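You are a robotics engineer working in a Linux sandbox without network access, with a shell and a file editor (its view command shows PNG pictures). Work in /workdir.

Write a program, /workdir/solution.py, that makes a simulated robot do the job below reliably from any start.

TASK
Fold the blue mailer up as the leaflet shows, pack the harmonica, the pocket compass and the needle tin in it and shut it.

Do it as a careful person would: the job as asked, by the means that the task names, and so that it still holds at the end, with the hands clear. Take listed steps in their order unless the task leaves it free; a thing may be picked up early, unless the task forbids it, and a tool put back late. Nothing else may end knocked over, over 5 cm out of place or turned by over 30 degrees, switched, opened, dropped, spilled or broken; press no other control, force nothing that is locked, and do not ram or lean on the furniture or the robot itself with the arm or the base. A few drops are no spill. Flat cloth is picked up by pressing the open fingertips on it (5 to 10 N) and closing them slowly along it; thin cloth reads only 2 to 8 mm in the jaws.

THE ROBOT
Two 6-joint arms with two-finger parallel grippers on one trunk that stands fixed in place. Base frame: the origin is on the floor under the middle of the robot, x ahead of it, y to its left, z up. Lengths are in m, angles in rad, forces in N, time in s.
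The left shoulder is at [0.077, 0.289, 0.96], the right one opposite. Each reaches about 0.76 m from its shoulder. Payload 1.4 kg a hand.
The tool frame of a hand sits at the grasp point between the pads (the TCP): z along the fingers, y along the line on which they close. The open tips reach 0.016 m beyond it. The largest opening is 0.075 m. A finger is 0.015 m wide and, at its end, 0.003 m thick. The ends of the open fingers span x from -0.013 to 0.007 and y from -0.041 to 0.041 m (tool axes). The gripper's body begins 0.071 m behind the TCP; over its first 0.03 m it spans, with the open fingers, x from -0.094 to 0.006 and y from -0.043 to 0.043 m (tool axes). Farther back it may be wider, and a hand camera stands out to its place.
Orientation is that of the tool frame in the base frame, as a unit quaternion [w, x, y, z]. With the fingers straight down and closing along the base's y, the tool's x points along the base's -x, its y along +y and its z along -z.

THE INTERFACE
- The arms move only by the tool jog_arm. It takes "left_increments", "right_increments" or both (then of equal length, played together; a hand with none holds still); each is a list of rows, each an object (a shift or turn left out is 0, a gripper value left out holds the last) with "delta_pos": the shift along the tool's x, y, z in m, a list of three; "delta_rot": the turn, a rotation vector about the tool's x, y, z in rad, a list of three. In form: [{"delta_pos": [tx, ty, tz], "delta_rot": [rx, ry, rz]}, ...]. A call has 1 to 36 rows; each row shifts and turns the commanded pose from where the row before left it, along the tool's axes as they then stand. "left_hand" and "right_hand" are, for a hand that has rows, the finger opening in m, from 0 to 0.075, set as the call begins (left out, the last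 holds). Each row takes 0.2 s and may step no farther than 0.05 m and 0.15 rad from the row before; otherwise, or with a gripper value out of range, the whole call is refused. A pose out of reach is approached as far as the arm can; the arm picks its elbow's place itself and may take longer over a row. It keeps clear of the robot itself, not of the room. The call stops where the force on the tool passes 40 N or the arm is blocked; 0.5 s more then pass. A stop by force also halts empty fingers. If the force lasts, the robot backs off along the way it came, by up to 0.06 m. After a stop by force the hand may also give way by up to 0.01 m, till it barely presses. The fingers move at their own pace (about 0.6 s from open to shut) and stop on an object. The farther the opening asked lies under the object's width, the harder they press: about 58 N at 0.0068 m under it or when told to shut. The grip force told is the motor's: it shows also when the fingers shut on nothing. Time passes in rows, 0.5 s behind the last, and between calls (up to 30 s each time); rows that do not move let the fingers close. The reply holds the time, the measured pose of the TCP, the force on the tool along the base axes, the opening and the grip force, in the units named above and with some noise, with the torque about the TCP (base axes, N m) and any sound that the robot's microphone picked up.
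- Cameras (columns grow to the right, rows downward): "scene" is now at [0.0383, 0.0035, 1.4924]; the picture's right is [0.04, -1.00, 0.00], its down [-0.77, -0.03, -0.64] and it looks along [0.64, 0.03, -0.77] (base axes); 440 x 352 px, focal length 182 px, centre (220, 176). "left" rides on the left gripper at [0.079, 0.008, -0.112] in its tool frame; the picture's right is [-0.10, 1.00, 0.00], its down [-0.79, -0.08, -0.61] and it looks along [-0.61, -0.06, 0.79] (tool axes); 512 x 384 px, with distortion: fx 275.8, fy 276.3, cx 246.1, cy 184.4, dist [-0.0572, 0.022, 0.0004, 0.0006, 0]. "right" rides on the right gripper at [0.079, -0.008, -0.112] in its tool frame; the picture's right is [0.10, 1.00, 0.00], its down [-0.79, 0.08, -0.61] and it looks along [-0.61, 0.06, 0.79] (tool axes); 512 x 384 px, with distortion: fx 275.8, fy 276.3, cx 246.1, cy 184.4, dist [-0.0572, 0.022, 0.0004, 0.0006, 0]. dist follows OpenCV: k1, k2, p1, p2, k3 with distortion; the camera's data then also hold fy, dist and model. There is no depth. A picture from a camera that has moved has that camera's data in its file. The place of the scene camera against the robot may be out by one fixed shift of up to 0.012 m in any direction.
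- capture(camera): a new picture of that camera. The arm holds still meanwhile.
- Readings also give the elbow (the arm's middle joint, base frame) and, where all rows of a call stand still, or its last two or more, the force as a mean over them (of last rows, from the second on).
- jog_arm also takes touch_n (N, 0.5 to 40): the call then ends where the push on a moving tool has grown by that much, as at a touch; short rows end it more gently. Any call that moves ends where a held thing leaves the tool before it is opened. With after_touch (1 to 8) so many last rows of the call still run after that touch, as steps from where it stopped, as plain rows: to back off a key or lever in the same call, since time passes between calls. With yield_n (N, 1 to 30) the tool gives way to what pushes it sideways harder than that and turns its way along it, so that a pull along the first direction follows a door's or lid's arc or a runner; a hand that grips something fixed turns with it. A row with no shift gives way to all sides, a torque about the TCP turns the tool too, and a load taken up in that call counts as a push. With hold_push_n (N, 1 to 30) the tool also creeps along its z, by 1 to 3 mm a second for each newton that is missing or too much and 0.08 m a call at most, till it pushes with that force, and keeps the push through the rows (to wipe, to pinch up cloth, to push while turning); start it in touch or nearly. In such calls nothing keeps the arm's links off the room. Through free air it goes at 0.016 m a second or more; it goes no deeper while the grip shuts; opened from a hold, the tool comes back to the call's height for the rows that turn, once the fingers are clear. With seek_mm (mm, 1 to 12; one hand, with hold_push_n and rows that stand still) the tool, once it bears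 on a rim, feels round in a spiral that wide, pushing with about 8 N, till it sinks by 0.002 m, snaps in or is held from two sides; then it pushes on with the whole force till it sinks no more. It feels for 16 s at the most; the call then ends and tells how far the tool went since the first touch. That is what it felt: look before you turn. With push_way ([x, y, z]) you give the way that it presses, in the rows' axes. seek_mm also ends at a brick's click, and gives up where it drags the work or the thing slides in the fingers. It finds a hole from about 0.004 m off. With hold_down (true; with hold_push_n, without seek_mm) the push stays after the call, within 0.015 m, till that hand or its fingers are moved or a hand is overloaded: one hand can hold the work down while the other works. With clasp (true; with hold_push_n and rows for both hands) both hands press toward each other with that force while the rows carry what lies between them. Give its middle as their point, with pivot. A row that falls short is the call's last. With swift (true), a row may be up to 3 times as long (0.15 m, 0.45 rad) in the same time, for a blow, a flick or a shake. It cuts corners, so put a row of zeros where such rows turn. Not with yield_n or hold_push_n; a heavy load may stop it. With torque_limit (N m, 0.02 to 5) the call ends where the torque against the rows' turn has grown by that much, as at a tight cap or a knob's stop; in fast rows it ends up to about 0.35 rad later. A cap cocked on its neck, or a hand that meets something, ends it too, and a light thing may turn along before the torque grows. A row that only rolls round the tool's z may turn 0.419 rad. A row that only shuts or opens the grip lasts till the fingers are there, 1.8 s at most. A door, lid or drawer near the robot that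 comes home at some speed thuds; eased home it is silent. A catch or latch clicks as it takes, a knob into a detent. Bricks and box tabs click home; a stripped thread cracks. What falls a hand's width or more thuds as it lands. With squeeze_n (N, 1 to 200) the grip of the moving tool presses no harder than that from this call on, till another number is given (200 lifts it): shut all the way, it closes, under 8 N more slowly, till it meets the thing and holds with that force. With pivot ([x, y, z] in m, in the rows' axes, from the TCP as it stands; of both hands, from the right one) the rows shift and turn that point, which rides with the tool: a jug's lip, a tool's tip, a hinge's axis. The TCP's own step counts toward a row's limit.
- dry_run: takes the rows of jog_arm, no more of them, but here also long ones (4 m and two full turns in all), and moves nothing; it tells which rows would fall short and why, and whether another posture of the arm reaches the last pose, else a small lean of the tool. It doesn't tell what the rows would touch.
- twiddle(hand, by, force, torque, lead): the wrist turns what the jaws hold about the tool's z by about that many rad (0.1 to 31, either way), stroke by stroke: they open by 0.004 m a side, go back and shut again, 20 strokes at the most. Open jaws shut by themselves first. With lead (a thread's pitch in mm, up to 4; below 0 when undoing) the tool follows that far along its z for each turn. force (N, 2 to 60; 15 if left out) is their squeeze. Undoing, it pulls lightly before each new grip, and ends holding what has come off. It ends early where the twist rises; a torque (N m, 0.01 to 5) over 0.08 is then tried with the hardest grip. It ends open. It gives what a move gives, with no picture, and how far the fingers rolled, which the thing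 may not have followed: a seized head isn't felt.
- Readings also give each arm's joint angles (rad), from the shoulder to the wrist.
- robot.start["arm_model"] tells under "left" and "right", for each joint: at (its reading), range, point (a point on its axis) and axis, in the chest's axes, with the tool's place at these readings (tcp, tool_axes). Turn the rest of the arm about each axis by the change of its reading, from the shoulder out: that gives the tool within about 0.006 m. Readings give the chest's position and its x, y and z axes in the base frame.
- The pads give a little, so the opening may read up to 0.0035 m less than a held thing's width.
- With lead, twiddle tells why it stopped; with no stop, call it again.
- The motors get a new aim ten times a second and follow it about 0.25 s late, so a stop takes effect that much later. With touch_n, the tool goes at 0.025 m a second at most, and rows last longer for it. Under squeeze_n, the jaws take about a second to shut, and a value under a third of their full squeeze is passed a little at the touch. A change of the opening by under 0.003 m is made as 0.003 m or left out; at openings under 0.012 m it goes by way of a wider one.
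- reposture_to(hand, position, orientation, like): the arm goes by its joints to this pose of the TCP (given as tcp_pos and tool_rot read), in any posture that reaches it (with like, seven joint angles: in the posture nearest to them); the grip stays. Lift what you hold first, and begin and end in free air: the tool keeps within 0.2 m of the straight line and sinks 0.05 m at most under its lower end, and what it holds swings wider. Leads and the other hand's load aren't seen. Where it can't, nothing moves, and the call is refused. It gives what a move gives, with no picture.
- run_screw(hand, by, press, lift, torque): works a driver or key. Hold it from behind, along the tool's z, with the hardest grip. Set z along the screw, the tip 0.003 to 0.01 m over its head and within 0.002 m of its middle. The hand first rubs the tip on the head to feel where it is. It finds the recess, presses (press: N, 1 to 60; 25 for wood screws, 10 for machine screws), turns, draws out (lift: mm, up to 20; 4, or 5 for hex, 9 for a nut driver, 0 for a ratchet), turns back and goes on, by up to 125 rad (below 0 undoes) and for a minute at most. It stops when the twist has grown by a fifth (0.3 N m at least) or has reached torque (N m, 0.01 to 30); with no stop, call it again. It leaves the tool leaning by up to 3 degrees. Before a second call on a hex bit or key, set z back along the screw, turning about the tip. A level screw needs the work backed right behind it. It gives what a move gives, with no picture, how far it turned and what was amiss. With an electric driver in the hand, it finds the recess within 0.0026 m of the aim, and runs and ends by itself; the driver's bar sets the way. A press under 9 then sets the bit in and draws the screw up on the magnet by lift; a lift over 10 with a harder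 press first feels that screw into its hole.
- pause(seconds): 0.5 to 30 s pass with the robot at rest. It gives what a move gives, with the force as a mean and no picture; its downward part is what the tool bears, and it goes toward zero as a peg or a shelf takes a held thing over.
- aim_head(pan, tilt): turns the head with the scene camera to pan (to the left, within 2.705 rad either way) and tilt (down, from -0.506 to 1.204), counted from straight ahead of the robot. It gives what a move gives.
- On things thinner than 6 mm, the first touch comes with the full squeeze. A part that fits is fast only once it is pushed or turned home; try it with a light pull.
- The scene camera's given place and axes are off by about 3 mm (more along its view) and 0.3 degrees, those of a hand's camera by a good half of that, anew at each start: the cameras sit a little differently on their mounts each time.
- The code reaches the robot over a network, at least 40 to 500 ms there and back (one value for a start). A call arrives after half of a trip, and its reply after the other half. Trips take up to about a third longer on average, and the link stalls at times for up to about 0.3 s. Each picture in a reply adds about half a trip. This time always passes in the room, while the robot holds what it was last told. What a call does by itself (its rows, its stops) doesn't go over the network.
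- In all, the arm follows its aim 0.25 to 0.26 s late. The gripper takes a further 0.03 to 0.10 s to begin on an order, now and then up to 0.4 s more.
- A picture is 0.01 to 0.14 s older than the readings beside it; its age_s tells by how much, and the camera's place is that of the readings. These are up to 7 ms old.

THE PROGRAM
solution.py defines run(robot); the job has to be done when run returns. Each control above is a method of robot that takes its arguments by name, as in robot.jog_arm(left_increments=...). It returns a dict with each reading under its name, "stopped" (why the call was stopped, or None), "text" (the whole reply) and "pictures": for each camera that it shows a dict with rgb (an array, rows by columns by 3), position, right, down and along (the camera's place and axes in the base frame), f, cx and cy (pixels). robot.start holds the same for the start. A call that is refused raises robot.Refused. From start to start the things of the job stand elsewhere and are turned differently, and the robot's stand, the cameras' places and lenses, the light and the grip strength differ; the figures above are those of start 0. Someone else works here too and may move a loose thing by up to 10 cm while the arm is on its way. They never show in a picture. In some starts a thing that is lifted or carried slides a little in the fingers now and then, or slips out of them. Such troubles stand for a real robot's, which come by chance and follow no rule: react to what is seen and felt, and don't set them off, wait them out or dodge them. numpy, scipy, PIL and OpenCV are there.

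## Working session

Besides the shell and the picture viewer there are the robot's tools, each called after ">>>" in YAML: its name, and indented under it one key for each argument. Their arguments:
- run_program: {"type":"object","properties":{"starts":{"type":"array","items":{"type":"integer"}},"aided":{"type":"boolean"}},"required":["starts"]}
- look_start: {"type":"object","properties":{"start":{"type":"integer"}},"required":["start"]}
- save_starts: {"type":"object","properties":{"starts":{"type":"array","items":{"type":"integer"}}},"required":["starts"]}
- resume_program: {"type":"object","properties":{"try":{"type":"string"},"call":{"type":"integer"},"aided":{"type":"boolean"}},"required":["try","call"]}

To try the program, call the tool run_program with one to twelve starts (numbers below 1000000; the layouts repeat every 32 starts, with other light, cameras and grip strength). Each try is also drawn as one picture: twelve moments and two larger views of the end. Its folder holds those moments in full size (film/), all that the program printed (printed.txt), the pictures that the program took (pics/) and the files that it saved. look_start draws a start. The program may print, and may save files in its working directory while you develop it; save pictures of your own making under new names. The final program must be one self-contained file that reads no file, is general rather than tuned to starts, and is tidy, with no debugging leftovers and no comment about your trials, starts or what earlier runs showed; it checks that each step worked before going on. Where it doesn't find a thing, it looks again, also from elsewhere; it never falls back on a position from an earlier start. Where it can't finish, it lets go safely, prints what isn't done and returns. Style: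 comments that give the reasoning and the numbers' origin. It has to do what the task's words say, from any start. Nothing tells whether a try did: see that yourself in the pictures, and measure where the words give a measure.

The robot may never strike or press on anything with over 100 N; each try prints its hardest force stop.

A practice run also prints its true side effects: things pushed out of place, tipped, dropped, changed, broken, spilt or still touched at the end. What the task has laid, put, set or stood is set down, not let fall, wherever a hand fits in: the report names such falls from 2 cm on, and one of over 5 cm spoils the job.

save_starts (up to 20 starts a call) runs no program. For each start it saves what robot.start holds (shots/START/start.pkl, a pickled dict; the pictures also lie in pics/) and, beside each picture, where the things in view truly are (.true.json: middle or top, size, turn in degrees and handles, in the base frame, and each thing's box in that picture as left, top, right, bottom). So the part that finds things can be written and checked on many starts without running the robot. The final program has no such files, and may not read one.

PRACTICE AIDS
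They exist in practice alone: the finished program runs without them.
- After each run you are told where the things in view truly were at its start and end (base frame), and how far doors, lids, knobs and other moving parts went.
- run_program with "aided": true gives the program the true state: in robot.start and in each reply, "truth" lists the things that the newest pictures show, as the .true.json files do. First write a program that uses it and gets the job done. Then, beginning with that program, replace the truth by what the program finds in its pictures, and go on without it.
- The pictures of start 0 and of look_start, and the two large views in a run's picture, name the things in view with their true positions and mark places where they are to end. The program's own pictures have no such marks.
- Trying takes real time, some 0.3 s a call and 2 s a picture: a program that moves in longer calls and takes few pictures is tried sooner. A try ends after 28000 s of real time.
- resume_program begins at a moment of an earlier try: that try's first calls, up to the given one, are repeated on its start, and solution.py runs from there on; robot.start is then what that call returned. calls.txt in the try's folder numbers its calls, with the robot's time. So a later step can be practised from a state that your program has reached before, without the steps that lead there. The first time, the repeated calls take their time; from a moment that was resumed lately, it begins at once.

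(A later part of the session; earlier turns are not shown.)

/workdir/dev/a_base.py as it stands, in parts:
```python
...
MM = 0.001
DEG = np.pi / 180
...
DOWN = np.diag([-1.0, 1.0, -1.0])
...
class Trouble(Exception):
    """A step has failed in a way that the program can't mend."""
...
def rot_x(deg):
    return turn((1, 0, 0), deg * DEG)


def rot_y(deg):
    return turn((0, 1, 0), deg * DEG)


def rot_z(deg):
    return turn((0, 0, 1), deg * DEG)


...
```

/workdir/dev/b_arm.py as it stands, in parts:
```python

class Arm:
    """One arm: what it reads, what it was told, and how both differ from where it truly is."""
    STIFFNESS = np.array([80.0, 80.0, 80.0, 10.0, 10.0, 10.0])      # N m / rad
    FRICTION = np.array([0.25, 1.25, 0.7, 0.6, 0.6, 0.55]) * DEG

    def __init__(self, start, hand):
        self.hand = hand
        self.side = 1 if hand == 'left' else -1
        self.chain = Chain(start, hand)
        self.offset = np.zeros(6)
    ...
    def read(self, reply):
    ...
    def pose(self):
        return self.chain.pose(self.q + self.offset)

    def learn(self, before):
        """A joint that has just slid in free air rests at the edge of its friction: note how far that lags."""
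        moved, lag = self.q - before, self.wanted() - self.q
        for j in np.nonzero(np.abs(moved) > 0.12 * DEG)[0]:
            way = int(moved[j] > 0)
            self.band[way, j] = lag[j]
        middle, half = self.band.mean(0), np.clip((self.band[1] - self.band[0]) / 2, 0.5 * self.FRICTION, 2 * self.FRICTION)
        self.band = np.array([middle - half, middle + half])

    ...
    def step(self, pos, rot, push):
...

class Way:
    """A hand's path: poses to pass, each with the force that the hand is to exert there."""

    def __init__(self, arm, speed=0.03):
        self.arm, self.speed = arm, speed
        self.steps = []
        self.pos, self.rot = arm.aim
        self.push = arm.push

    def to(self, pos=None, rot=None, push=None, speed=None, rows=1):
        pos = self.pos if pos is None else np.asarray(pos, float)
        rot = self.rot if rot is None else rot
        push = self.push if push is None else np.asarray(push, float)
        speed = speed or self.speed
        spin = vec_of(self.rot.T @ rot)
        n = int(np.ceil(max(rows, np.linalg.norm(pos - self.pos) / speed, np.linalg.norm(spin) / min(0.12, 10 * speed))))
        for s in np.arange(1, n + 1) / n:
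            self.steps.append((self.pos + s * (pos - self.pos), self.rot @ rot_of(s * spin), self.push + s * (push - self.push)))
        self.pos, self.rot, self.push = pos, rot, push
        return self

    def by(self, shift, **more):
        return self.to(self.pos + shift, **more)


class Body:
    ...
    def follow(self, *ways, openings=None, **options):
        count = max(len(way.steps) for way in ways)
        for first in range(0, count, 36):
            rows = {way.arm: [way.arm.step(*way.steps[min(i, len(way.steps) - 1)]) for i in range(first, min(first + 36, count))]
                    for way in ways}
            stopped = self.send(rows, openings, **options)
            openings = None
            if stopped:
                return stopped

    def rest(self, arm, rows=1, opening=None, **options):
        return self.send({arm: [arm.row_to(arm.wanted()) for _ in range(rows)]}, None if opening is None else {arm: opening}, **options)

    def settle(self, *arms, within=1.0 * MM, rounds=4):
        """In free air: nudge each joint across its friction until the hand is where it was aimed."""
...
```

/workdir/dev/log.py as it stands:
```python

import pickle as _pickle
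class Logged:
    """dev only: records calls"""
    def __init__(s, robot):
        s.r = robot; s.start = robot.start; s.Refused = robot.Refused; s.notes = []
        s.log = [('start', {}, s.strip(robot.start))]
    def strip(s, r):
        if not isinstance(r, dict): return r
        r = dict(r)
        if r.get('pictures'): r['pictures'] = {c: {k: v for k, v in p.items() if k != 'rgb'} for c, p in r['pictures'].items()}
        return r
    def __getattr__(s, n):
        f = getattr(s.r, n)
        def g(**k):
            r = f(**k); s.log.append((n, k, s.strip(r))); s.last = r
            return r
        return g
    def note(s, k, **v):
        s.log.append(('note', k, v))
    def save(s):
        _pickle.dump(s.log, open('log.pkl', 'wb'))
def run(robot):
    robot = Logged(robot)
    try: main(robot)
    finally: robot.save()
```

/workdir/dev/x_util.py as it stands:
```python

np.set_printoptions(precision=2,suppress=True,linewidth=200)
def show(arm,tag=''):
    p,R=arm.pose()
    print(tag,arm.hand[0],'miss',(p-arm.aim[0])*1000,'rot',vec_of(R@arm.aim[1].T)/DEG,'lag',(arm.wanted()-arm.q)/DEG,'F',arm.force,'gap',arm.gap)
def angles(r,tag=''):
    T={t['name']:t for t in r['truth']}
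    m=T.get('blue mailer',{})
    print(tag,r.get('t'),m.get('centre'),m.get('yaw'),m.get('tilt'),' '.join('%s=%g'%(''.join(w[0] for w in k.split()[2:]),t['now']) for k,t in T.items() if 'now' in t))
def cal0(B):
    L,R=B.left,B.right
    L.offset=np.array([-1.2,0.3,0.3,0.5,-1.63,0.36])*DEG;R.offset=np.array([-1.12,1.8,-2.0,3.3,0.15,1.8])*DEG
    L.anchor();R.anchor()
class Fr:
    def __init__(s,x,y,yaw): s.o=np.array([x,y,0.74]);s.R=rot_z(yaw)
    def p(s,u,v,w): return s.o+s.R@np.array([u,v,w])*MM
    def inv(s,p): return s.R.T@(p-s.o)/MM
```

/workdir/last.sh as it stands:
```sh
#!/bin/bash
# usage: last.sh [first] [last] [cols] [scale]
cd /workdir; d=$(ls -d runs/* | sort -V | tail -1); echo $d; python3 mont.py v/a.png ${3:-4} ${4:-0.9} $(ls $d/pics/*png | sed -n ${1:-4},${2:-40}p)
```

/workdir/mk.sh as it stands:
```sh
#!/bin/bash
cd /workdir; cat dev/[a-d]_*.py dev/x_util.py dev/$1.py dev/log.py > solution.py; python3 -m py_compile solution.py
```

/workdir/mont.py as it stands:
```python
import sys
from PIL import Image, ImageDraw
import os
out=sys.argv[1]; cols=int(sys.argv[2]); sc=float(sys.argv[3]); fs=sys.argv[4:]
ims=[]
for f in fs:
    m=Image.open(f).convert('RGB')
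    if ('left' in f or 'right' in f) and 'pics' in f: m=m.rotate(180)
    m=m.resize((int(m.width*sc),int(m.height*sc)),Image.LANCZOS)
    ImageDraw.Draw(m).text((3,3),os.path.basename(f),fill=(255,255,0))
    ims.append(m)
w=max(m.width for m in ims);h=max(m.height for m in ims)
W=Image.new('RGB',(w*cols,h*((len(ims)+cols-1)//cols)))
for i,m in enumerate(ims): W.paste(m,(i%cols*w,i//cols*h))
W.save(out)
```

```bash
cd /workdir; ./last.sh 4 40 3 1; head -c 1500 $(ls -d runs/* | tail -1)/printed.txt
```

```text
runs/008_start0
hold r miss [-3.7  -0.96 -4.65] rot [-0.64  0.51  0.19] lag [-0.24  4.47  2.41 -1.25  4.16 -0.78] F [ 2.5 -0.3 13.9] gap 0.0
down tip [-27.89 237.85  -1.36] F [-0.5  1.6  4. ]
 20.3 [0.397, 0.024, 0.741] -75.0 0 liw=-0 row=0 lwt=-0 rfe=0 rbe=0 fw=0 bw=0 rwt=-0 low=0 lfe=0 riw=-0
in tip [-27.98 235.58  -1.07] F [-1.6  9.  12.1]
 22.1 [0.397, 0.024, 0.741] -75.0 0 liw=-0 row=0 lwt=-0 rfe=0 rbe=0 fw=0 bw=0 low=0 rwt=-0 lfe=0 riw=-0
push tip [-25.48 220.6    0.43] F [-1.   3.   3.2]
 23.3 [0.397, 0.024, 0.741] -75.0 0 liw=-0 lwt=-0 row=0 low=0 rfe=0 rbe=0 fw=0.1 bw=0 rwt=-0 lfe=0 riw=-0
2 tip [-25.18 220.24   2.86] F [ 0.   2.1 -1.7]
 24.5 [0.397, 0.024, 0.741] -75.0 0 liw=-0 lwt=0 row=0 low=0.5 rfe=0 rbe=0 fw=0.1 bw=0 rwt=-0 lfe=-0 riw=-0
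4 tip [-25.15 219.97   7.79] F [ 0.3  2.6 -1.1]
 25.5 [0.397, 0.024, 0.741] -75.0 0 liw=1 lwt=1.1 row=0 low=1.6 rfe=0 rbe=0 fw=0.1 bw=0 rwt=-0 lfe=-0 riw=-0
6 tip [-25.08 219.6   11.93] F [-2.2  1.7 -0.2]
 26.5 [0.397, 0.024, 0.741] -75.0 0 liw=1.8 lwt=2 row=0 low=2.6 rfe=0 rbe=0 fw=0.1 bw=0 rwt=-0 lfe=-0 riw=-0
10 tip [-25.06 217.99  21.51] F [-0.6  2.6 -0.7]
 28.0 [0.397, 0.024, 0.741] -75.0 0 liw=3.4 row=0 lwt=3.7 low=5.2 rfe=0 rbe=0 fw=0.1 bw=0 rwt=-0 lfe=-0 riw=-0
15 tip [-24.45 211.47  34.22] F [-0.4  0.4 -1.6]
 29.4 [0.397, 0.024, 0.741] -75.0 0 row=0 liw=0.3 lwt=0.2 rfe=0 rbe=0 fw=0.1 bw=0 rwt=-0 low=-0 lfe=-0 riw=-0
20 tip [-23.53 206.21  46.25] F [ 0.4  0.1 -0.5]
 30.8 [0.397, 0.024, 0.741] -75.0 0 row=0 liw=0.3 lwt=0.2 rfe=0 rbe=0 fw
```

View /workdir/v/a.png

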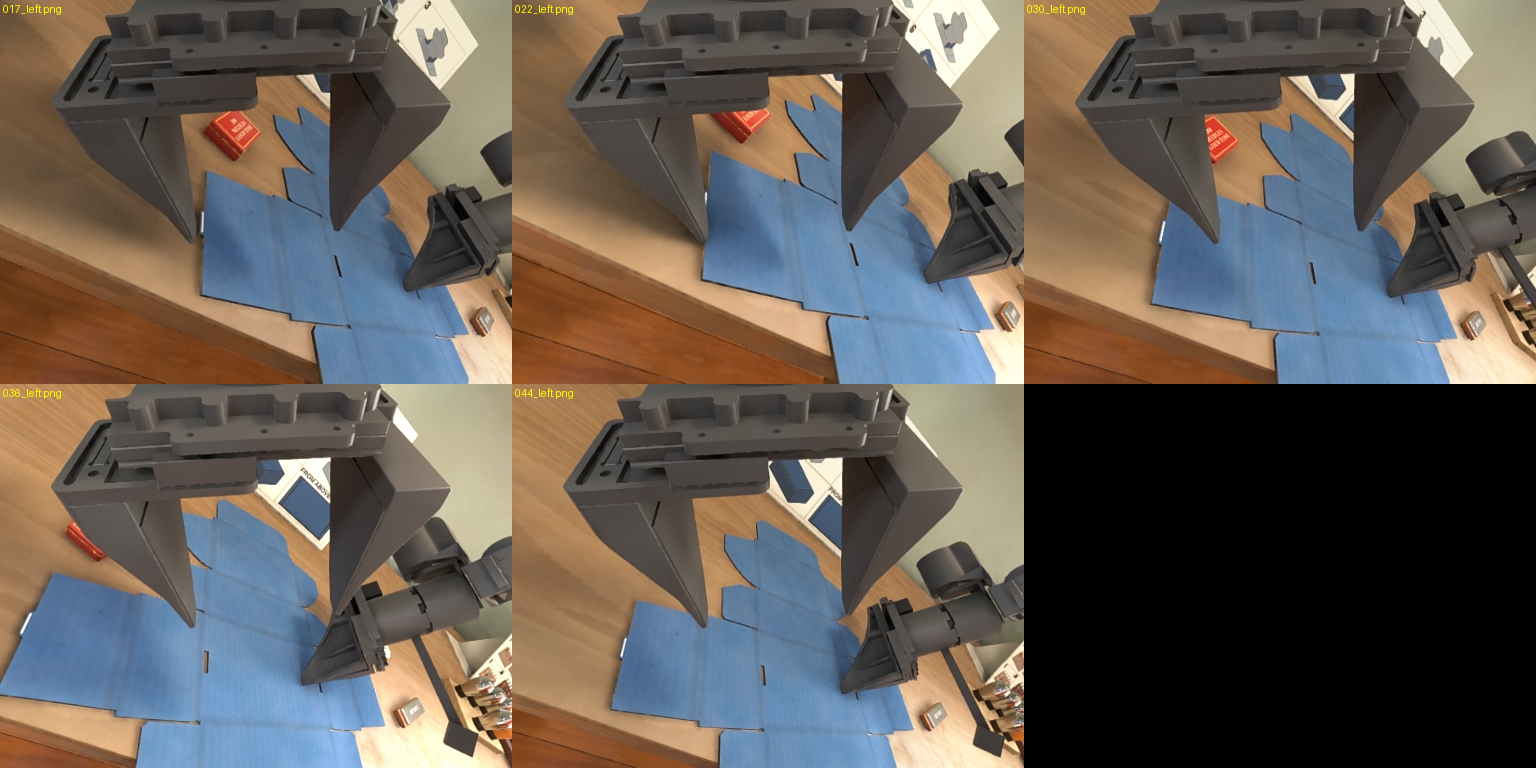

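```bash
cd /workdir; cat >> dev/x_util.py <<'E'
def tcp(pt,rot,tool): return pt-rot@np.array(tool)*MM
def ang(r,*names):
    T={''.join(w[0] for w in t['name'].split()[2:]):t['now'] for t in r['truth'] if 'now' in t}
    m=[t for t in r['truth'] if t['name']=='blue mailer']
    return ' '.join('%s=%s'%(n,T.get(n)) for n in names)+(' | %s %s %s'%(m[0]['centre'],m[0]['yaw'],m[0]['tilt']) if m else '')
def C(a): return np.cos(a*DEG)
def S(a): return np.sin(a*DEG)
E
cat > dev/e4.py <<'E'
def main(robot):
    B=Body(robot);L,R=B.left,B.right;cal0(B)
    F=Fr(0.397,0.024,15)
    rr=F.R@rot_x(-30)@rot_z(-90)@DOWN
    B.follow(Way(L).to(tcp(F.p(5,60,100),rr,[0,0,14]),rr).to(tcp(F.p(5,60,15),rr,[0,0,14])),openings={L:0.06})
    B.settle(L)
    B.follow(Way(L).to(tcp(F.p(5,60,3),rr,[0,0,14]),speed=.005).to(push=[0,0,-15],rows=3));show(L,'hold')
    rl=F.R@rot_y(-25)@rot_z(90)@DOWN;tip=[0,38,14]
    print(rl@[0,1,0])
    V=-55
    B.follow(Way(R).to(tcp(F.p(-122,V,100),rl,tip),rl).to(tcp(F.p(-122,V,10),rl,tip)))
    B.settle(R);robot.capture(camera='right')
    def st(tag):
        p,r=R.pose();print(tag,'tip',F.inv(p+r@np.array(tip)*MM),'F',R.force,ang(B.reply,'fw'))
    B.follow(Way(R).to(tcp(F.p(-120,V,1),rl,tip),speed=.004));st('down')
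    B.follow(Way(R).to(tcp(F.p(-114.3,V,1),rl,tip),speed=.003).to(push=F.R@[6,0,0],rows=3));st('push')
    def arc(a,r,f=0,rot=rl): return dict(pos=tcp(F.p(-51.5-r*C(a),V,1+r*S(a)),rot,tip),rot=rot,push=F.R@rot_y(a)@[f,0,0.2*f],speed=0.004)
    for a in[5,10,20,30,40,50]:
        B.follow(Way(R).to(**arc(a,62.8,6)));st(a)
    robot.capture(camera='right')
    B.follow(Way(R).to(**arc(45,85)));st('off')
    print(ang(robot.pause(seconds=10),'fw'))
    for top in[70,90,110,130,150]:
        B.follow(Way(R).to(**arc(10,80)).to(**arc(8,50)))
        for a in range(30,top+1,20):
            B.follow(Way(R).to(**arc(a-10,50)).to(**arc(a,50)))
        st(top)
        w=Way(R)
        for a in range(top-10,9,-10): w.to(**arc(a,50))
        B.follow(w);st('off')
        print(ang(robot.pause(seconds=10),'fw'))
    robot.capture(camera='right')
    print(ang(robot.pause(seconds=30),'fw'))
E
./mk.sh e4
```

```text
(no output)
```

>>> run_program:
  starts: [0]
  aided: true

```text
start 0: the program ran to its end; ended at 220 s after 63 calls; force stops 0; side effects: order box is still touched; picture: runs/009_start0/film.png
truly, at the start (base frame, m): blue mailer middle [0.397, 0.024, 0.741], turned -75.0 degrees; harmonica middle [0.457, -0.278, 0.748], turned -58.0 degrees; blue mailer inside top [0.401, 0.025, 0.743], turned -75.0 degrees; pocket compass middle [0.553, -0.219, 0.748], turned 12.0 degrees; needle tin middle [0.441, 0.24, 0.748], turned -14.0 degrees; blue mailer left front ear middle [0.29, 0.106, 0.741], turned to -0.0 degrees (shut 90.0, open 0.0); blue mailer left outer wall middle [0.365, 0.14, 0.741], turned to -0.0 degrees (shut 90.0, open 0.0); blue mailer left wall top middle [0.356, 0.173, 0.741], turned to -0.0 degrees (shut 90.0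, open 0.0); blue mailer front wall middle [0.317, 0.002, 0.741], turned to 0.0 degrees (shut 90.0, open 0.0); blue mailer left inner wall middle [0.347, 0.206, 0.741], turned to -0.0 degrees (shut 90.0, open 0.0); blue mailer left back ear middle [0.447, 0.149, 0.741], turned to 0.0 degrees (shut 90.0, open 0.0); blue mailer back wall middle [0.477, 0.046, 0.741], turned to -0.0 degrees (shut 90.0, open 0.0); blue mailer right front ear middle [0.346, -0.101, 0.741], turned to -0.0 degrees (shut 90.0, open 0.0); blue mailer right outer wall middle [0.428, -0.092, 0.741], turned to -0.0 degrees (shut 90.0, open 0.0); copper shield can middle [0.405, -0.57, 0.773], turned -90.0 degrees; blue mailer left lid wing middle [0.529, 0.164, 0.741], turned to 0.0 degrees (shut 90.0, open 0.0)
truly, at the end (base frame, m): blue mailer middle [0.412, 0.028, 0.741], turned -72.0 degrees; harmonica middle [0.457, -0.278, 0.748], turned -58.0 degrees; blue mailer inside top [0.416, 0.03, 0.743], turned -72.0 degrees; pocket compass middle [0.553, -0.219, 0.748], turned 12.0 degrees; needle tin middle [0.441, 0.24, 0.748], turned -14.0 degrees; blue mailer left outer wall middle [0.375, 0.142, 0.742], turned to 0.1 degrees (shut 90.0, open 0.0); blue mailer left back ear middle [0.457, 0.156, 0.742], turned to 0.1 degrees (shut 90.0, open 0.0); blue mailer right front ear middle [0.368, -0.099, 0.742], turned to -0.0 degrees (shut 90.0, open 0.0); blue mailer left wall top middle [0.364, 0.176, 0.742], turned to -0.0 degrees (shut 90.0, open 0.0); blue mailer front wall middle [0.334, 0.003, 0.742], turned to 0.1 degrees (shut 90.0, open 0.0); blue mailer left front ear middle [0.301, 0.105, 0.742], turned to 0.0 degrees (shut 90.0, open 0.0); blue mailer back wall middle [0.491,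 0.054, 0.742], turned to 0.0 degrees (shut 90.0, open 0.0); blue mailer left inner wall middle [0.354, 0.208, 0.742], turned to -0.0 degrees (shut 90.0, open 0.0); blue mailer right outer wall middle [0.449, -0.086, 0.742], turned to 0.1 degrees (shut 90.0, open 0.0); blue mailer left lid wing middle [0.538, 0.174, 0.742], turned to 0.0 degrees (shut 90.0, open 0.0); blue mailer lid middle [0.569, 0.079, 0.742], turned to -0.0 degrees (shut 90.0, open 0.0)
truly, parts that move: blue mailer left front ear turns from 90 (shut) to 0 (open) degrees: -0 at the start, -0 to -0 on the way, 0 at the end; blue mailer left outer wall turns from 90 (shut) to 0 (open) degrees: -0 at the start, -0 to 0.1 on the way, 0.1 at the end; blue mailer left wall top turns from 90 (shut) to 0 (open) degrees: -0 at the start, -0 to -0 on the way, -0 at the end; blue mailer front wall turns from 90 (shut) to 0 (open) degrees: 0 at the start, 0 to 2.3 on the way, 0.1 at the end; blue mailer left inner wall turns from 90 (shut) to 0 (open) degrees: -0 at the start, -0 to -0 on the way, -0 at the end; blue mailer left back ear turns from 90 (shut) to 0 (open) degrees: 0 at the start, 0 to 0.1 on the way, 0.1 at the end; blue mailer back wall turns from 90 (shut) to 0 (open) degrees: -0 at the start, -0 to 0.1 on the way, 0 at the end; blue mailer right front ear turns from 90 (shut) to 0 (open) degrees: -0 at the start, -0 to -0 on the way, -0 at the end
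hold l miss [-2.88  1.25 -0.2 ] rot [ 0.14  0.35 -0.12] lag [-0.19  5.48  2.76  4.37  1.76 -0.32] F [-0.7  3.6 22.5] gap 0.0599
[-0.88 -0.23 -0.42]
down tip [-122.51  -58.13    2.57] F [-3.2 -0.9  6.5] fw=0.0 | [0.397, 0.024, 0.741] -75.0 0
push tip [-113.76  -57.4     3.74] F [-4.6 -1.8  0.3] fw=0.0 | [0.397, 0.024, 0.741] -75.0 0
5 tip [-111.73  -58.24    7.78] F [-4.2 -2.6 -1.5] fw=2.3 | [0.398, 0.024, 0.741] -74.0 0
10 tip [-105.95  -56.76   15.24] F [-3.1 -1.8 -2.4] fw=0.6 | [0.398, 0.024, 0.741] -74.0 0
20 tip [-105.17  -57.94   20.69] F [-3.  -0.8 -3. ] fw=0.6 | [0.398, 0.024, 0.741] -74.0 0
30 tip [-105.24  -58.97   27.58] F [-3.7 -1.4 -3. ] fw=0.6 | [0.398, 0.024, 0.741] -74.0 0
40 tip [-106.77  -60.34   31.26] F [-4.3 -1.3 -3.8] fw=0.6 | [0.398, 0.024, 0.741] -74.0 0
50 tip [-108.95  -62.16   34.98] F [-5.1 -0.6 -3.2] fw=0.6 | [0.398, 0.024, 0.741] -74.0 0
off tip [-108.16  -54.28   65.15] F [ 1.8  1.  -1.3] fw=0.6 | [0.398, 0.024, 0.741] -74.0 0
fw=0.6 | [0.398, 0.024, 0.741] -74.0 0
70 tip [-113.95  -70.96   33.61] F [-9.9 -5.2  0.5] fw=0.1 | [0.398, 0.024, 0.741] -74.0 0
off tip [-109.81  -58.5     8.54] F [-2.3 -0.9  2. ] fw=0.1 | [0.399, 0.024, 0.741] -74.0 0
fw=0.1 | [0.399, 0.024, 0.741] -74.0 0
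90 tip [-108.74  -74.9    36.42] F [-13.   -6.8   2.6] fw=0.1 | [0.404, 0.026, 0.741] -74.0 0
off tip [-103.19  -57.74    9.25] F [-0.7 -0.5  0.5] fw=0.1 | [0.405, 0.026, 0.741] -74.0 0
fw=0.1 | [0.405, 0.026, 0.741] -74.0 0
110 tip [-99.87 -73.13  42.45] F [-16.3 -10.1   7.7] fw=0.2 | [0.413, 0.03, 0.741] -72.0 0
off tip [-105.46  -56.78   11.36] F [1.2 0.6 1. ] fw=0.2 | [0.413, 0.03, 0.741] -72.0 0
fw=0.1 | [0.413, 0.03, 0.741] -72.0 0
   >> 134.2 right hand out of reach, approached as far as the arm can: row 3 (row 3: the arm would meet the other arm; short by 0.003 m and 0.0 rad)
130 tip [-42.49 -55.41  50.08] F [-2.  -1.8  0.7] fw=0.1 | [0.413, 0.029, 0.741] -72.0 0
off tip [-125.72  -57.26   21.18] F [ 0.9 -0.3  0.9] fw=0.1 | [0.413, 0.029, 0.741] -72.0 0
fw=0.1 | [0.413, 0.029, 0.741] -72.0 0
   >> 168.6 right hand out of reach, approached as far as the arm can: row 2 (row 2: the arm would meet the other arm; short by 0.003 m and 0.0 rad)
150 tip [-48.03 -57.72  48.91] F [-1.3 -1.   0.8] fw=0.1 | [0.413, 0.029, 0.741] -72.0 0
off tip [-138.43  -56.64   34.23] F [ 0.8 -0.1  0.7] fw=0.1 | [0.413, 0.029, 0.741] -72.0 0
fw=0.1 | [0.412, 0.029, 0.741] -72.0 0
fw=0.1 | [0.412, 0.028, 0.741] -72.0 0
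```

```bash
cd /workdir; ./last.sh 4 40 3 1; head -c 700 $(ls -d runs/* | tail -1)/printed.txt
```

```text
runs/009_start0
hold l miss [-2.88  1.25 -0.2 ] rot [ 0.14  0.35 -0.12] lag [-0.19  5.48  2.76  4.37  1.76 -0.32] F [-0.7  3.6 22.5] gap 0.0599
[-0.88 -0.23 -0.42]
down tip [-122.51  -58.13    2.57] F [-3.2 -0.9  6.5] fw=0.0 | [0.397, 0.024, 0.741] -75.0 0
push tip [-113.76  -57.4     3.74] F [-4.6 -1.8  0.3] fw=0.0 | [0.397, 0.024, 0.741] -75.0 0
5 tip [-111.73  -58.24    7.78] F [-4.2 -2.6 -1.5] fw=2.3 | [0.398, 0.024, 0.741] -74.0 0
10 tip [-105.95  -56.76   15.24] F [-3.1 -1.8 -2.4] fw=0.6 | [0.398, 0.024, 0.741] -74.0 0
20 tip [-105.17  -57.94   20.69] F [-3.  -0.8 -3. ] fw=0.6 | [0.398, 0.024, 0.741] -74.0 0
30 tip [-105.24  -58.97   27.58] F [-3.7 -1.4 -3. ] fw=0.6 | [0.398, 0.024, 0.741] -74.0 0
40 
```

View /workdir/v/a.png

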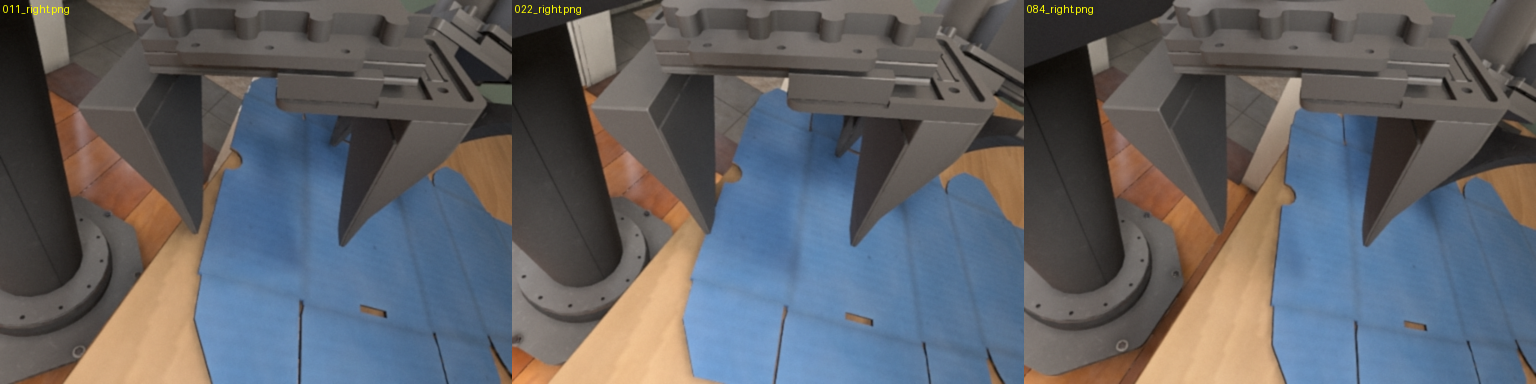

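```bash
cd /workdir; python3 - <<'E'
p='/workdir/dev/b_arm.py';s=open(p).read()
s=s.replace('''class Arm:
''','''def hand_balls(opening, side):
    """The hand as balls (x, y, z, radius in m, tool axes): fingers, slide, motors, camera on its rod."""
    balls = []
    for y in (-1, 1):
        for x, z, r in ((1, 11, 3), (-2, 2, 5), (-12, -6, 4), (-2, -12, 7), (-24, -17, 6), (-4, -28, 9), (-20, -32, 9),
                        (-38, -33, 8), (-5, -48, 11), (-28, -50, 11), (-50, -50, 11), (-70, -54, 11), (-85, -58, 10)):
            balls.append((x, y * (opening / MM / 2 + r * 0.9), z, r))
        balls += [(x, 32 * y, -76, 15) for x in (-16, -44, -72)]
    balls += [(-12, 0, -76, 16), (-76, 0, -76, 16)] + [(-44, 0, z, 32) for z in (-95, -125, -155, -185)]
    balls += [(x, 6 * side, -122, 8) for x in (0, 20, 40, 60)] + [(89, 9 * side, -125, 23)]
    return np.array(balls) * MM


class Arm:
''')
s=s.replace('''    def learn(self''','''    def balls(self, q=None, opening=None):
        """The hand, wrist and forearm as balls in the base frame."""
        pos, rot, points, _ = self.chain.links((self.q_aim if q is None else q) + self.offset)
        hand = hand_balls(self.opening if opening is None else opening, self.side)
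        hand[:, :3] = hand[:, :3] @ rot.T + pos
        links = [np.r_[points[4], 0.036], np.r_[points[3], 0.042]]
        links += [np.r_[points[3] + s * (points[2] - points[3]), 0.045] for s in (0.25, 0.5)]
        return np.vstack([hand, links])

    def learn(self''')
s=s.replace('''            rows = {way.arm: [way.arm.step(*way.steps[min(i, len(way.steps) - 1)]) for i in range(first, min(first + 36, count))]
                    for way in ways}
''','''            rows, least = {way.arm: [] for way in ways}, 1.0
            for i in range(first, min(first + 36, count)):
                for way in ways:
                    rows[way.arm].append(way.arm.step(*way.steps[min(i, len(way.steps) - 1)]))
                least = min(least, room_between(self.left.balls(), self.right.balls()))
            if least < 0.012:
                print('   !! hands near: %.0f mm' % (least / MM))
            if least < 0:
                raise Trouble('the hands would meet')
''')
s=s.replace('''class Way:''','''def room_between(a, b):
    return (np.linalg.norm(a[:, None, :3] - b[None, :, :3], axis=2) - a[:, None, 3] - b[None, :, 3]).min()


class Way:''')
open(p,'w').write(s)
E
cat > dev/e4.py <<'E'
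def main(robot):
    B=Body(robot);L,R=B.left,B.right;cal0(B)
    F=Fr(0.397,0.024,15)
    rr=F.R@rot_x(35)@DOWN
    B.follow(Way(R).to(tcp(F.p(5,-60,100),rr,[0,0,14]),rr).to(tcp(F.p(5,-60,15),rr,[0,0,14])),openings={R:0.0})
    B.settle(R)
    B.follow(Way(R).to(tcp(F.p(5,-60,3),rr,[0,0,14]),speed=.005).to(push=[0,0,-18],rows=3));show(R,'hold')
    rl=F.R@rot_y(-30)@rot_z(-90)@DOWN;tip=[0,-38,14]
    V=75
    B.follow(Way(L).to(tcp(F.p(-125,V,100),rl,tip),rl).to(tcp(F.p(-125,V,10),rl,tip)))
    B.settle(L);robot.capture(camera='left')
    def st(tag):
        p,r=L.pose();print(tag,'tip',F.inv(p+r@np.array(tip)*MM),'F',L.force,ang(B.reply,'fw','bw'))
    B.follow(Way(L).to(tcp(F.p(-120,V,-8),rl,tip),speed=.004).to(tcp(F.p(-113,V,-8),rl,tip),speed=.004));st('down')
    def arc(a,r,rot=rl): return dict(pos=tcp(F.p(-51.5-r*C(a),V,1+r*S(a)),rot,tip),rot=rot,speed=0.006)
    for a in[5,10,20,30]:
        B.follow(Way(L).to(**arc(a,55)));st(a)
    robot.capture(camera='left')
    B.follow(Way(L).to(**arc(0,58)));st('off')
    for top in[50,70,90,110,130,150]:
        w=Way(L)
        for a in range(10,top+1,10): w.to(**arc(a,50))
        B.follow(w);B.rest(L,3)
        st(top)
        w=Way(L)
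        for a in range(top-10,max(9,top-80),-10): w.to(**arc(a,50))
        B.follow(w);st('off')
        print(ang(robot.pause(seconds=10),'fw'))
    robot.capture(camera='left')
    print(ang(robot.pause(seconds=30),'fw'))
    print(ang(robot.pause(seconds=30),'fw'))
E
./mk.sh e4
```

```text
(no output)
```

>>> run_program:
  starts: [0]
  aided: true

```text
start 0: the program ran to its end; ended at 209 s after 48 calls; force stops 0; side effects: order box is still touched; picture: runs/010_start0/film.png
truly, at the start (base frame, m): blue mailer middle [0.397, 0.024, 0.741], turned -75.0 degrees; harmonica middle [0.457, -0.278, 0.748], turned -58.0 degrees; blue mailer inside top [0.401, 0.025, 0.743], turned -75.0 degrees; pocket compass middle [0.553, -0.219, 0.748], turned 12.0 degrees; needle tin middle [0.441, 0.24, 0.748], turned -14.0 degrees; blue mailer left front ear middle [0.29, 0.106, 0.741], turned to -0.0 degrees (shut 90.0, open 0.0); blue mailer left outer wall middle [0.365, 0.14, 0.741], turned to -0.0 degrees (shut 90.0, open 0.0); blue mailer left wall top middle [0.356, 0.173, 0.741], turned to -0.0 degrees (shut 90.0, open 0.0); blue mailer front wall middle [0.317, 0.002, 0.741], turned to 0.0 degrees (shut 90.0, open 0.0); blue mailer left inner wall middle [0.347, 0.206, 0.741], turned to -0.0 degrees (shut 90.0, open 0.0); blue mailer left back ear middle [0.447, 0.149, 0.741], turned to 0.0 degrees (shut 90.0, open 0.0); blue mailer back wall middle [0.477, 0.046, 0.741], turned to -0.0 degrees (shut 90.0, open 0.0); blue mailer right front ear middle [0.346, -0.101, 0.741], turned to -0.0 degrees (shut 90.0, open 0.0); blue mailer right outer wall middle [0.428, -0.092, 0.741], turned to -0.0 degrees (shut 90.0, open 0.0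); copper shield can middle [0.405, -0.57, 0.773], turned -90.0 degrees; blue mailer left lid wing middle [0.529, 0.164, 0.741], turned to 0.0 degrees (shut 90.0, open 0.0)
truly, at the end (base frame, m): blue mailer middle [0.397, 0.024, 0.741], turned -75.0 degrees; harmonica middle [0.457, -0.278, 0.748], turned -58.0 degrees; blue mailer inside top [0.401, 0.025, 0.743], turned -75.0 degrees; pocket compass middle [0.553, -0.219, 0.748], turned 12.0 degrees; needle tin middle [0.441, 0.24, 0.748], turned -14.0 degrees; blue mailer right outer wall middle [0.428, -0.092, 0.742], turned to 0.1 degrees (shut 90.0, open 0.0); blue mailer right back ear middle [0.504, -0.059, 0.742], turned to 0.1 degrees (shut 90.0, open 0.0); blue mailer right wall top middle [0.437, -0.125, 0.742], turned to -0.0 degrees (shut 90.0, open 0.0); blue mailer right front ear middle [0.346, -0.1, 0.742], turned to 0.0 degrees (shut 90.0, open 0.0); blue mailer left outer wall middle [0.367, 0.14, 0.742], turned to 0.0 degrees (shut 90.0, open 0.0); blue mailer left front ear middle [0.291, 0.108, 0.742], turned to -0.0 degrees (shut 90.0, open 0.0); blue mailer back wall middle [0.478, 0.045, 0.741], turned to 0.0 degrees (shut 90.0, open 0.0); blue mailer front wall middle [0.317, 0.003, 0.742], turned to 0.0 degrees (shut 90.0, open 0.0); blue mailer left wall top middle [0.358, 0.174, 0.742], turned to -0.0 degrees (shut 90.0, open 0.0); blue mailer right inner wall middle [0.445, -0.158, 0.742], turned to -0.0 degrees (shut 90.0, open 0.0); blue mailer left inner wall middle [0.35, 0.207, 0.742], turned to -0.0 degrees (shut 90.0, open 0.0)
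truly, parts that move: blue mailer left front ear turns from 90 (shut) to 0 (open) degrees: -0 at the start, -0 to -0 on the way, -0 at the end; blue mailer left outer wall turns from 90 (shut) to 0 (open) degrees: -0 at the start, -0 to 0.1 on the way, 0 at the end; blue mailer left wall top turns from 90 (shut) to 0 (open) degrees: -0 at the start, -0 to -0 on the way, -0 at the end; blue mailer front wall turns from 90 (shut) to 0 (open) degrees: 0 at the start, 0 to 10 on the way, 0 at the end; blue mailer left inner wall turns from 90 (shut) to 0 (open) degrees: -0 at the start, -0 to -0 on the way, -0 at the end; blue mailer left back ear turns from 90 (shut) to 0 (open) degrees: 0 at the start, 0 to 0 on the way, 0 at the end; blue mailer back wall turns from 90 (shut) to 0 (open) degrees: -0 at the start, -0 to -0 on the way, 0 at the end; blue mailer right front ear turns from 90 (shut) to 0 (open) degrees: -0 at the start, -0 to -0 on the way, 0 at the end
hold r miss [-2.56 -3.6  -6.63] rot [-1.52  0.33  0.27] lag [-0.04  5.7   2.65 -2.08  9.85 -2.86] F [ 1.8 -0.1 17.2] gap 0.0
down tip [-115.14   75.62   -7.59] F [-0.2  1.1  0.8] fw=0.0 bw=0.0 | [0.397, 0.024, 0.741] -75.0 0
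5 tip [-113.09   75.84   -0.04] F [-1.3 -0.3 -2.2] fw=4.1 bw=0.0 | [0.397, 0.024, 0.741] -75.0 0
10 tip [-113.61   75.92    4.27] F [-0.5 -0.8 -2.7] fw=6.6 bw=0.0 | [0.397, 0.024, 0.741] -75.0 0
20 tip [-114.08   76.59   10.66] F [-1.  -1.4 -3.2] fw=10.0 bw=0.0 | [0.397, 0.024, 0.741] -75.0 0
30 tip [-104.61   70.8    26.59] F [-0.5 -0.1 -0.7] fw=0.0 bw=0.0 | [0.398, 0.024, 0.741] -75.0 0
off tip [-107.8    76.46    5.71] F [-0.3  0.1  3.6] fw=0.0 bw=0.0 | [0.398, 0.024, 0.741] -75.0 0
50 tip [-85.27  75.08  38.63] F [-0.5 -0.9 -1. ] fw=0.0 bw=0.0 | [0.398, 0.024, 0.741] -75.0 0
off tip [-100.11   75.51   11.35] F [ 0.1 -0.4  0.6] fw=0.0 bw=0.0 | [0.398, 0.024, 0.741] -75.0 0
fw=0.0 | [0.398, 0.024, 0.741] -75.0 0
70 tip [-70.9   74.7   45.89] F [-0.9 -0.5 -1.3] fw=0.0 bw=0.0 | [0.398, 0.024, 0.741] -75.0 0
off tip [-100.43   74.68    9.58] F [ 0.7 -0.5  1.1] fw=0.0 bw=0.0 | [0.398, 0.024, 0.741] -75.0 0
fw=0.0 | [0.398, 0.024, 0.741] -75.0 0
90 tip [-54.77  75.85  49.14] F [-1.7  1.   0. ] fw=0.0 bw=0.0 | [0.398, 0.024, 0.741] -75.0 0
off tip [-97.43  76.    18.97] F [-0.4  0.6  0.5] fw=0.0 bw=0.0 | [0.398, 0.024, 0.741] -75.0 0
fw=0.0 | [0.398, 0.024, 0.741] -75.0 0
110 tip [-37.84  76.3   47.13] F [-1.7  1.1 -0.2] fw=0.0 bw=0.0 | [0.398, 0.024, 0.741] -75.0 0
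off tip [-88.17  75.17  34.86] F [-0.4  0.7  1. ] fw=0.0 bw=0.0 | [0.398, 0.024, 0.741] -75.0 0
fw=0.0 | [0.398, 0.024, 0.741] -75.0 0
130 tip [-22.22  75.55  38.1 ] F [-1.7  0.4  0. ] fw=0.0 bw=0.0 | [0.398, 0.024, 0.741] -75.0 0
off tip [-75.62  74.66  43.58] F [ 1.4 -0.4  0.7] fw=0.0 bw=0.0 | [0.398, 0.024, 0.741] -75.0 0
fw=0.0 | [0.398, 0.024, 0.741] -75.0 0
150 tip [-10.4   75.54  24.56] F [-1.2 -0.4  0. ] fw=0.0 bw=0.0 | [0.398, 0.024, 0.741] -75.0 0
off tip [-57.04  71.94  49.79] F [ 0.7 -1.9 -0.6] fw=0.0 bw=0.0 | [0.398, 0.024, 0.741] -75.0 0
fw=0.0 | [0.397, 0.024, 0.741] -75.0 0
fw=0.0 | [0.397, 0.024, 0.741] -75.0 0
fw=0.0 | [0.397, 0.024, 0.741] -75.0 0
```

```bash
cd /workdir; ./last.sh 4 40 3 1; head -c 700 $(ls -d runs/* | tail -1)/printed.txt
```

```text
runs/010_start0
hold r miss [-2.56 -3.6  -6.63] rot [-1.52  0.33  0.27] lag [-0.04  5.7   2.65 -2.08  9.85 -2.86] F [ 1.8 -0.1 17.2] gap 0.0
down tip [-115.14   75.62   -7.59] F [-0.2  1.1  0.8] fw=0.0 bw=0.0 | [0.397, 0.024, 0.741] -75.0 0
5 tip [-113.09   75.84   -0.04] F [-1.3 -0.3 -2.2] fw=4.1 bw=0.0 | [0.397, 0.024, 0.741] -75.0 0
10 tip [-113.61   75.92    4.27] F [-0.5 -0.8 -2.7] fw=6.6 bw=0.0 | [0.397, 0.024, 0.741] -75.0 0
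20 tip [-114.08   76.59   10.66] F [-1.  -1.4 -3.2] fw=10.0 bw=0.0 | [0.397, 0.024, 0.741] -75.0 0
30 tip [-104.61   70.8    26.59] F [-0.5 -0.1 -0.7] fw=0.0 bw=0.0 | [0.398, 0.024, 0.741] -75.0 0
off tip [-107.8    76.46    5.71] F [-0.3  0.1  3.6] fw=0.0 bw=0.0 | [0.398, 0.024,
```

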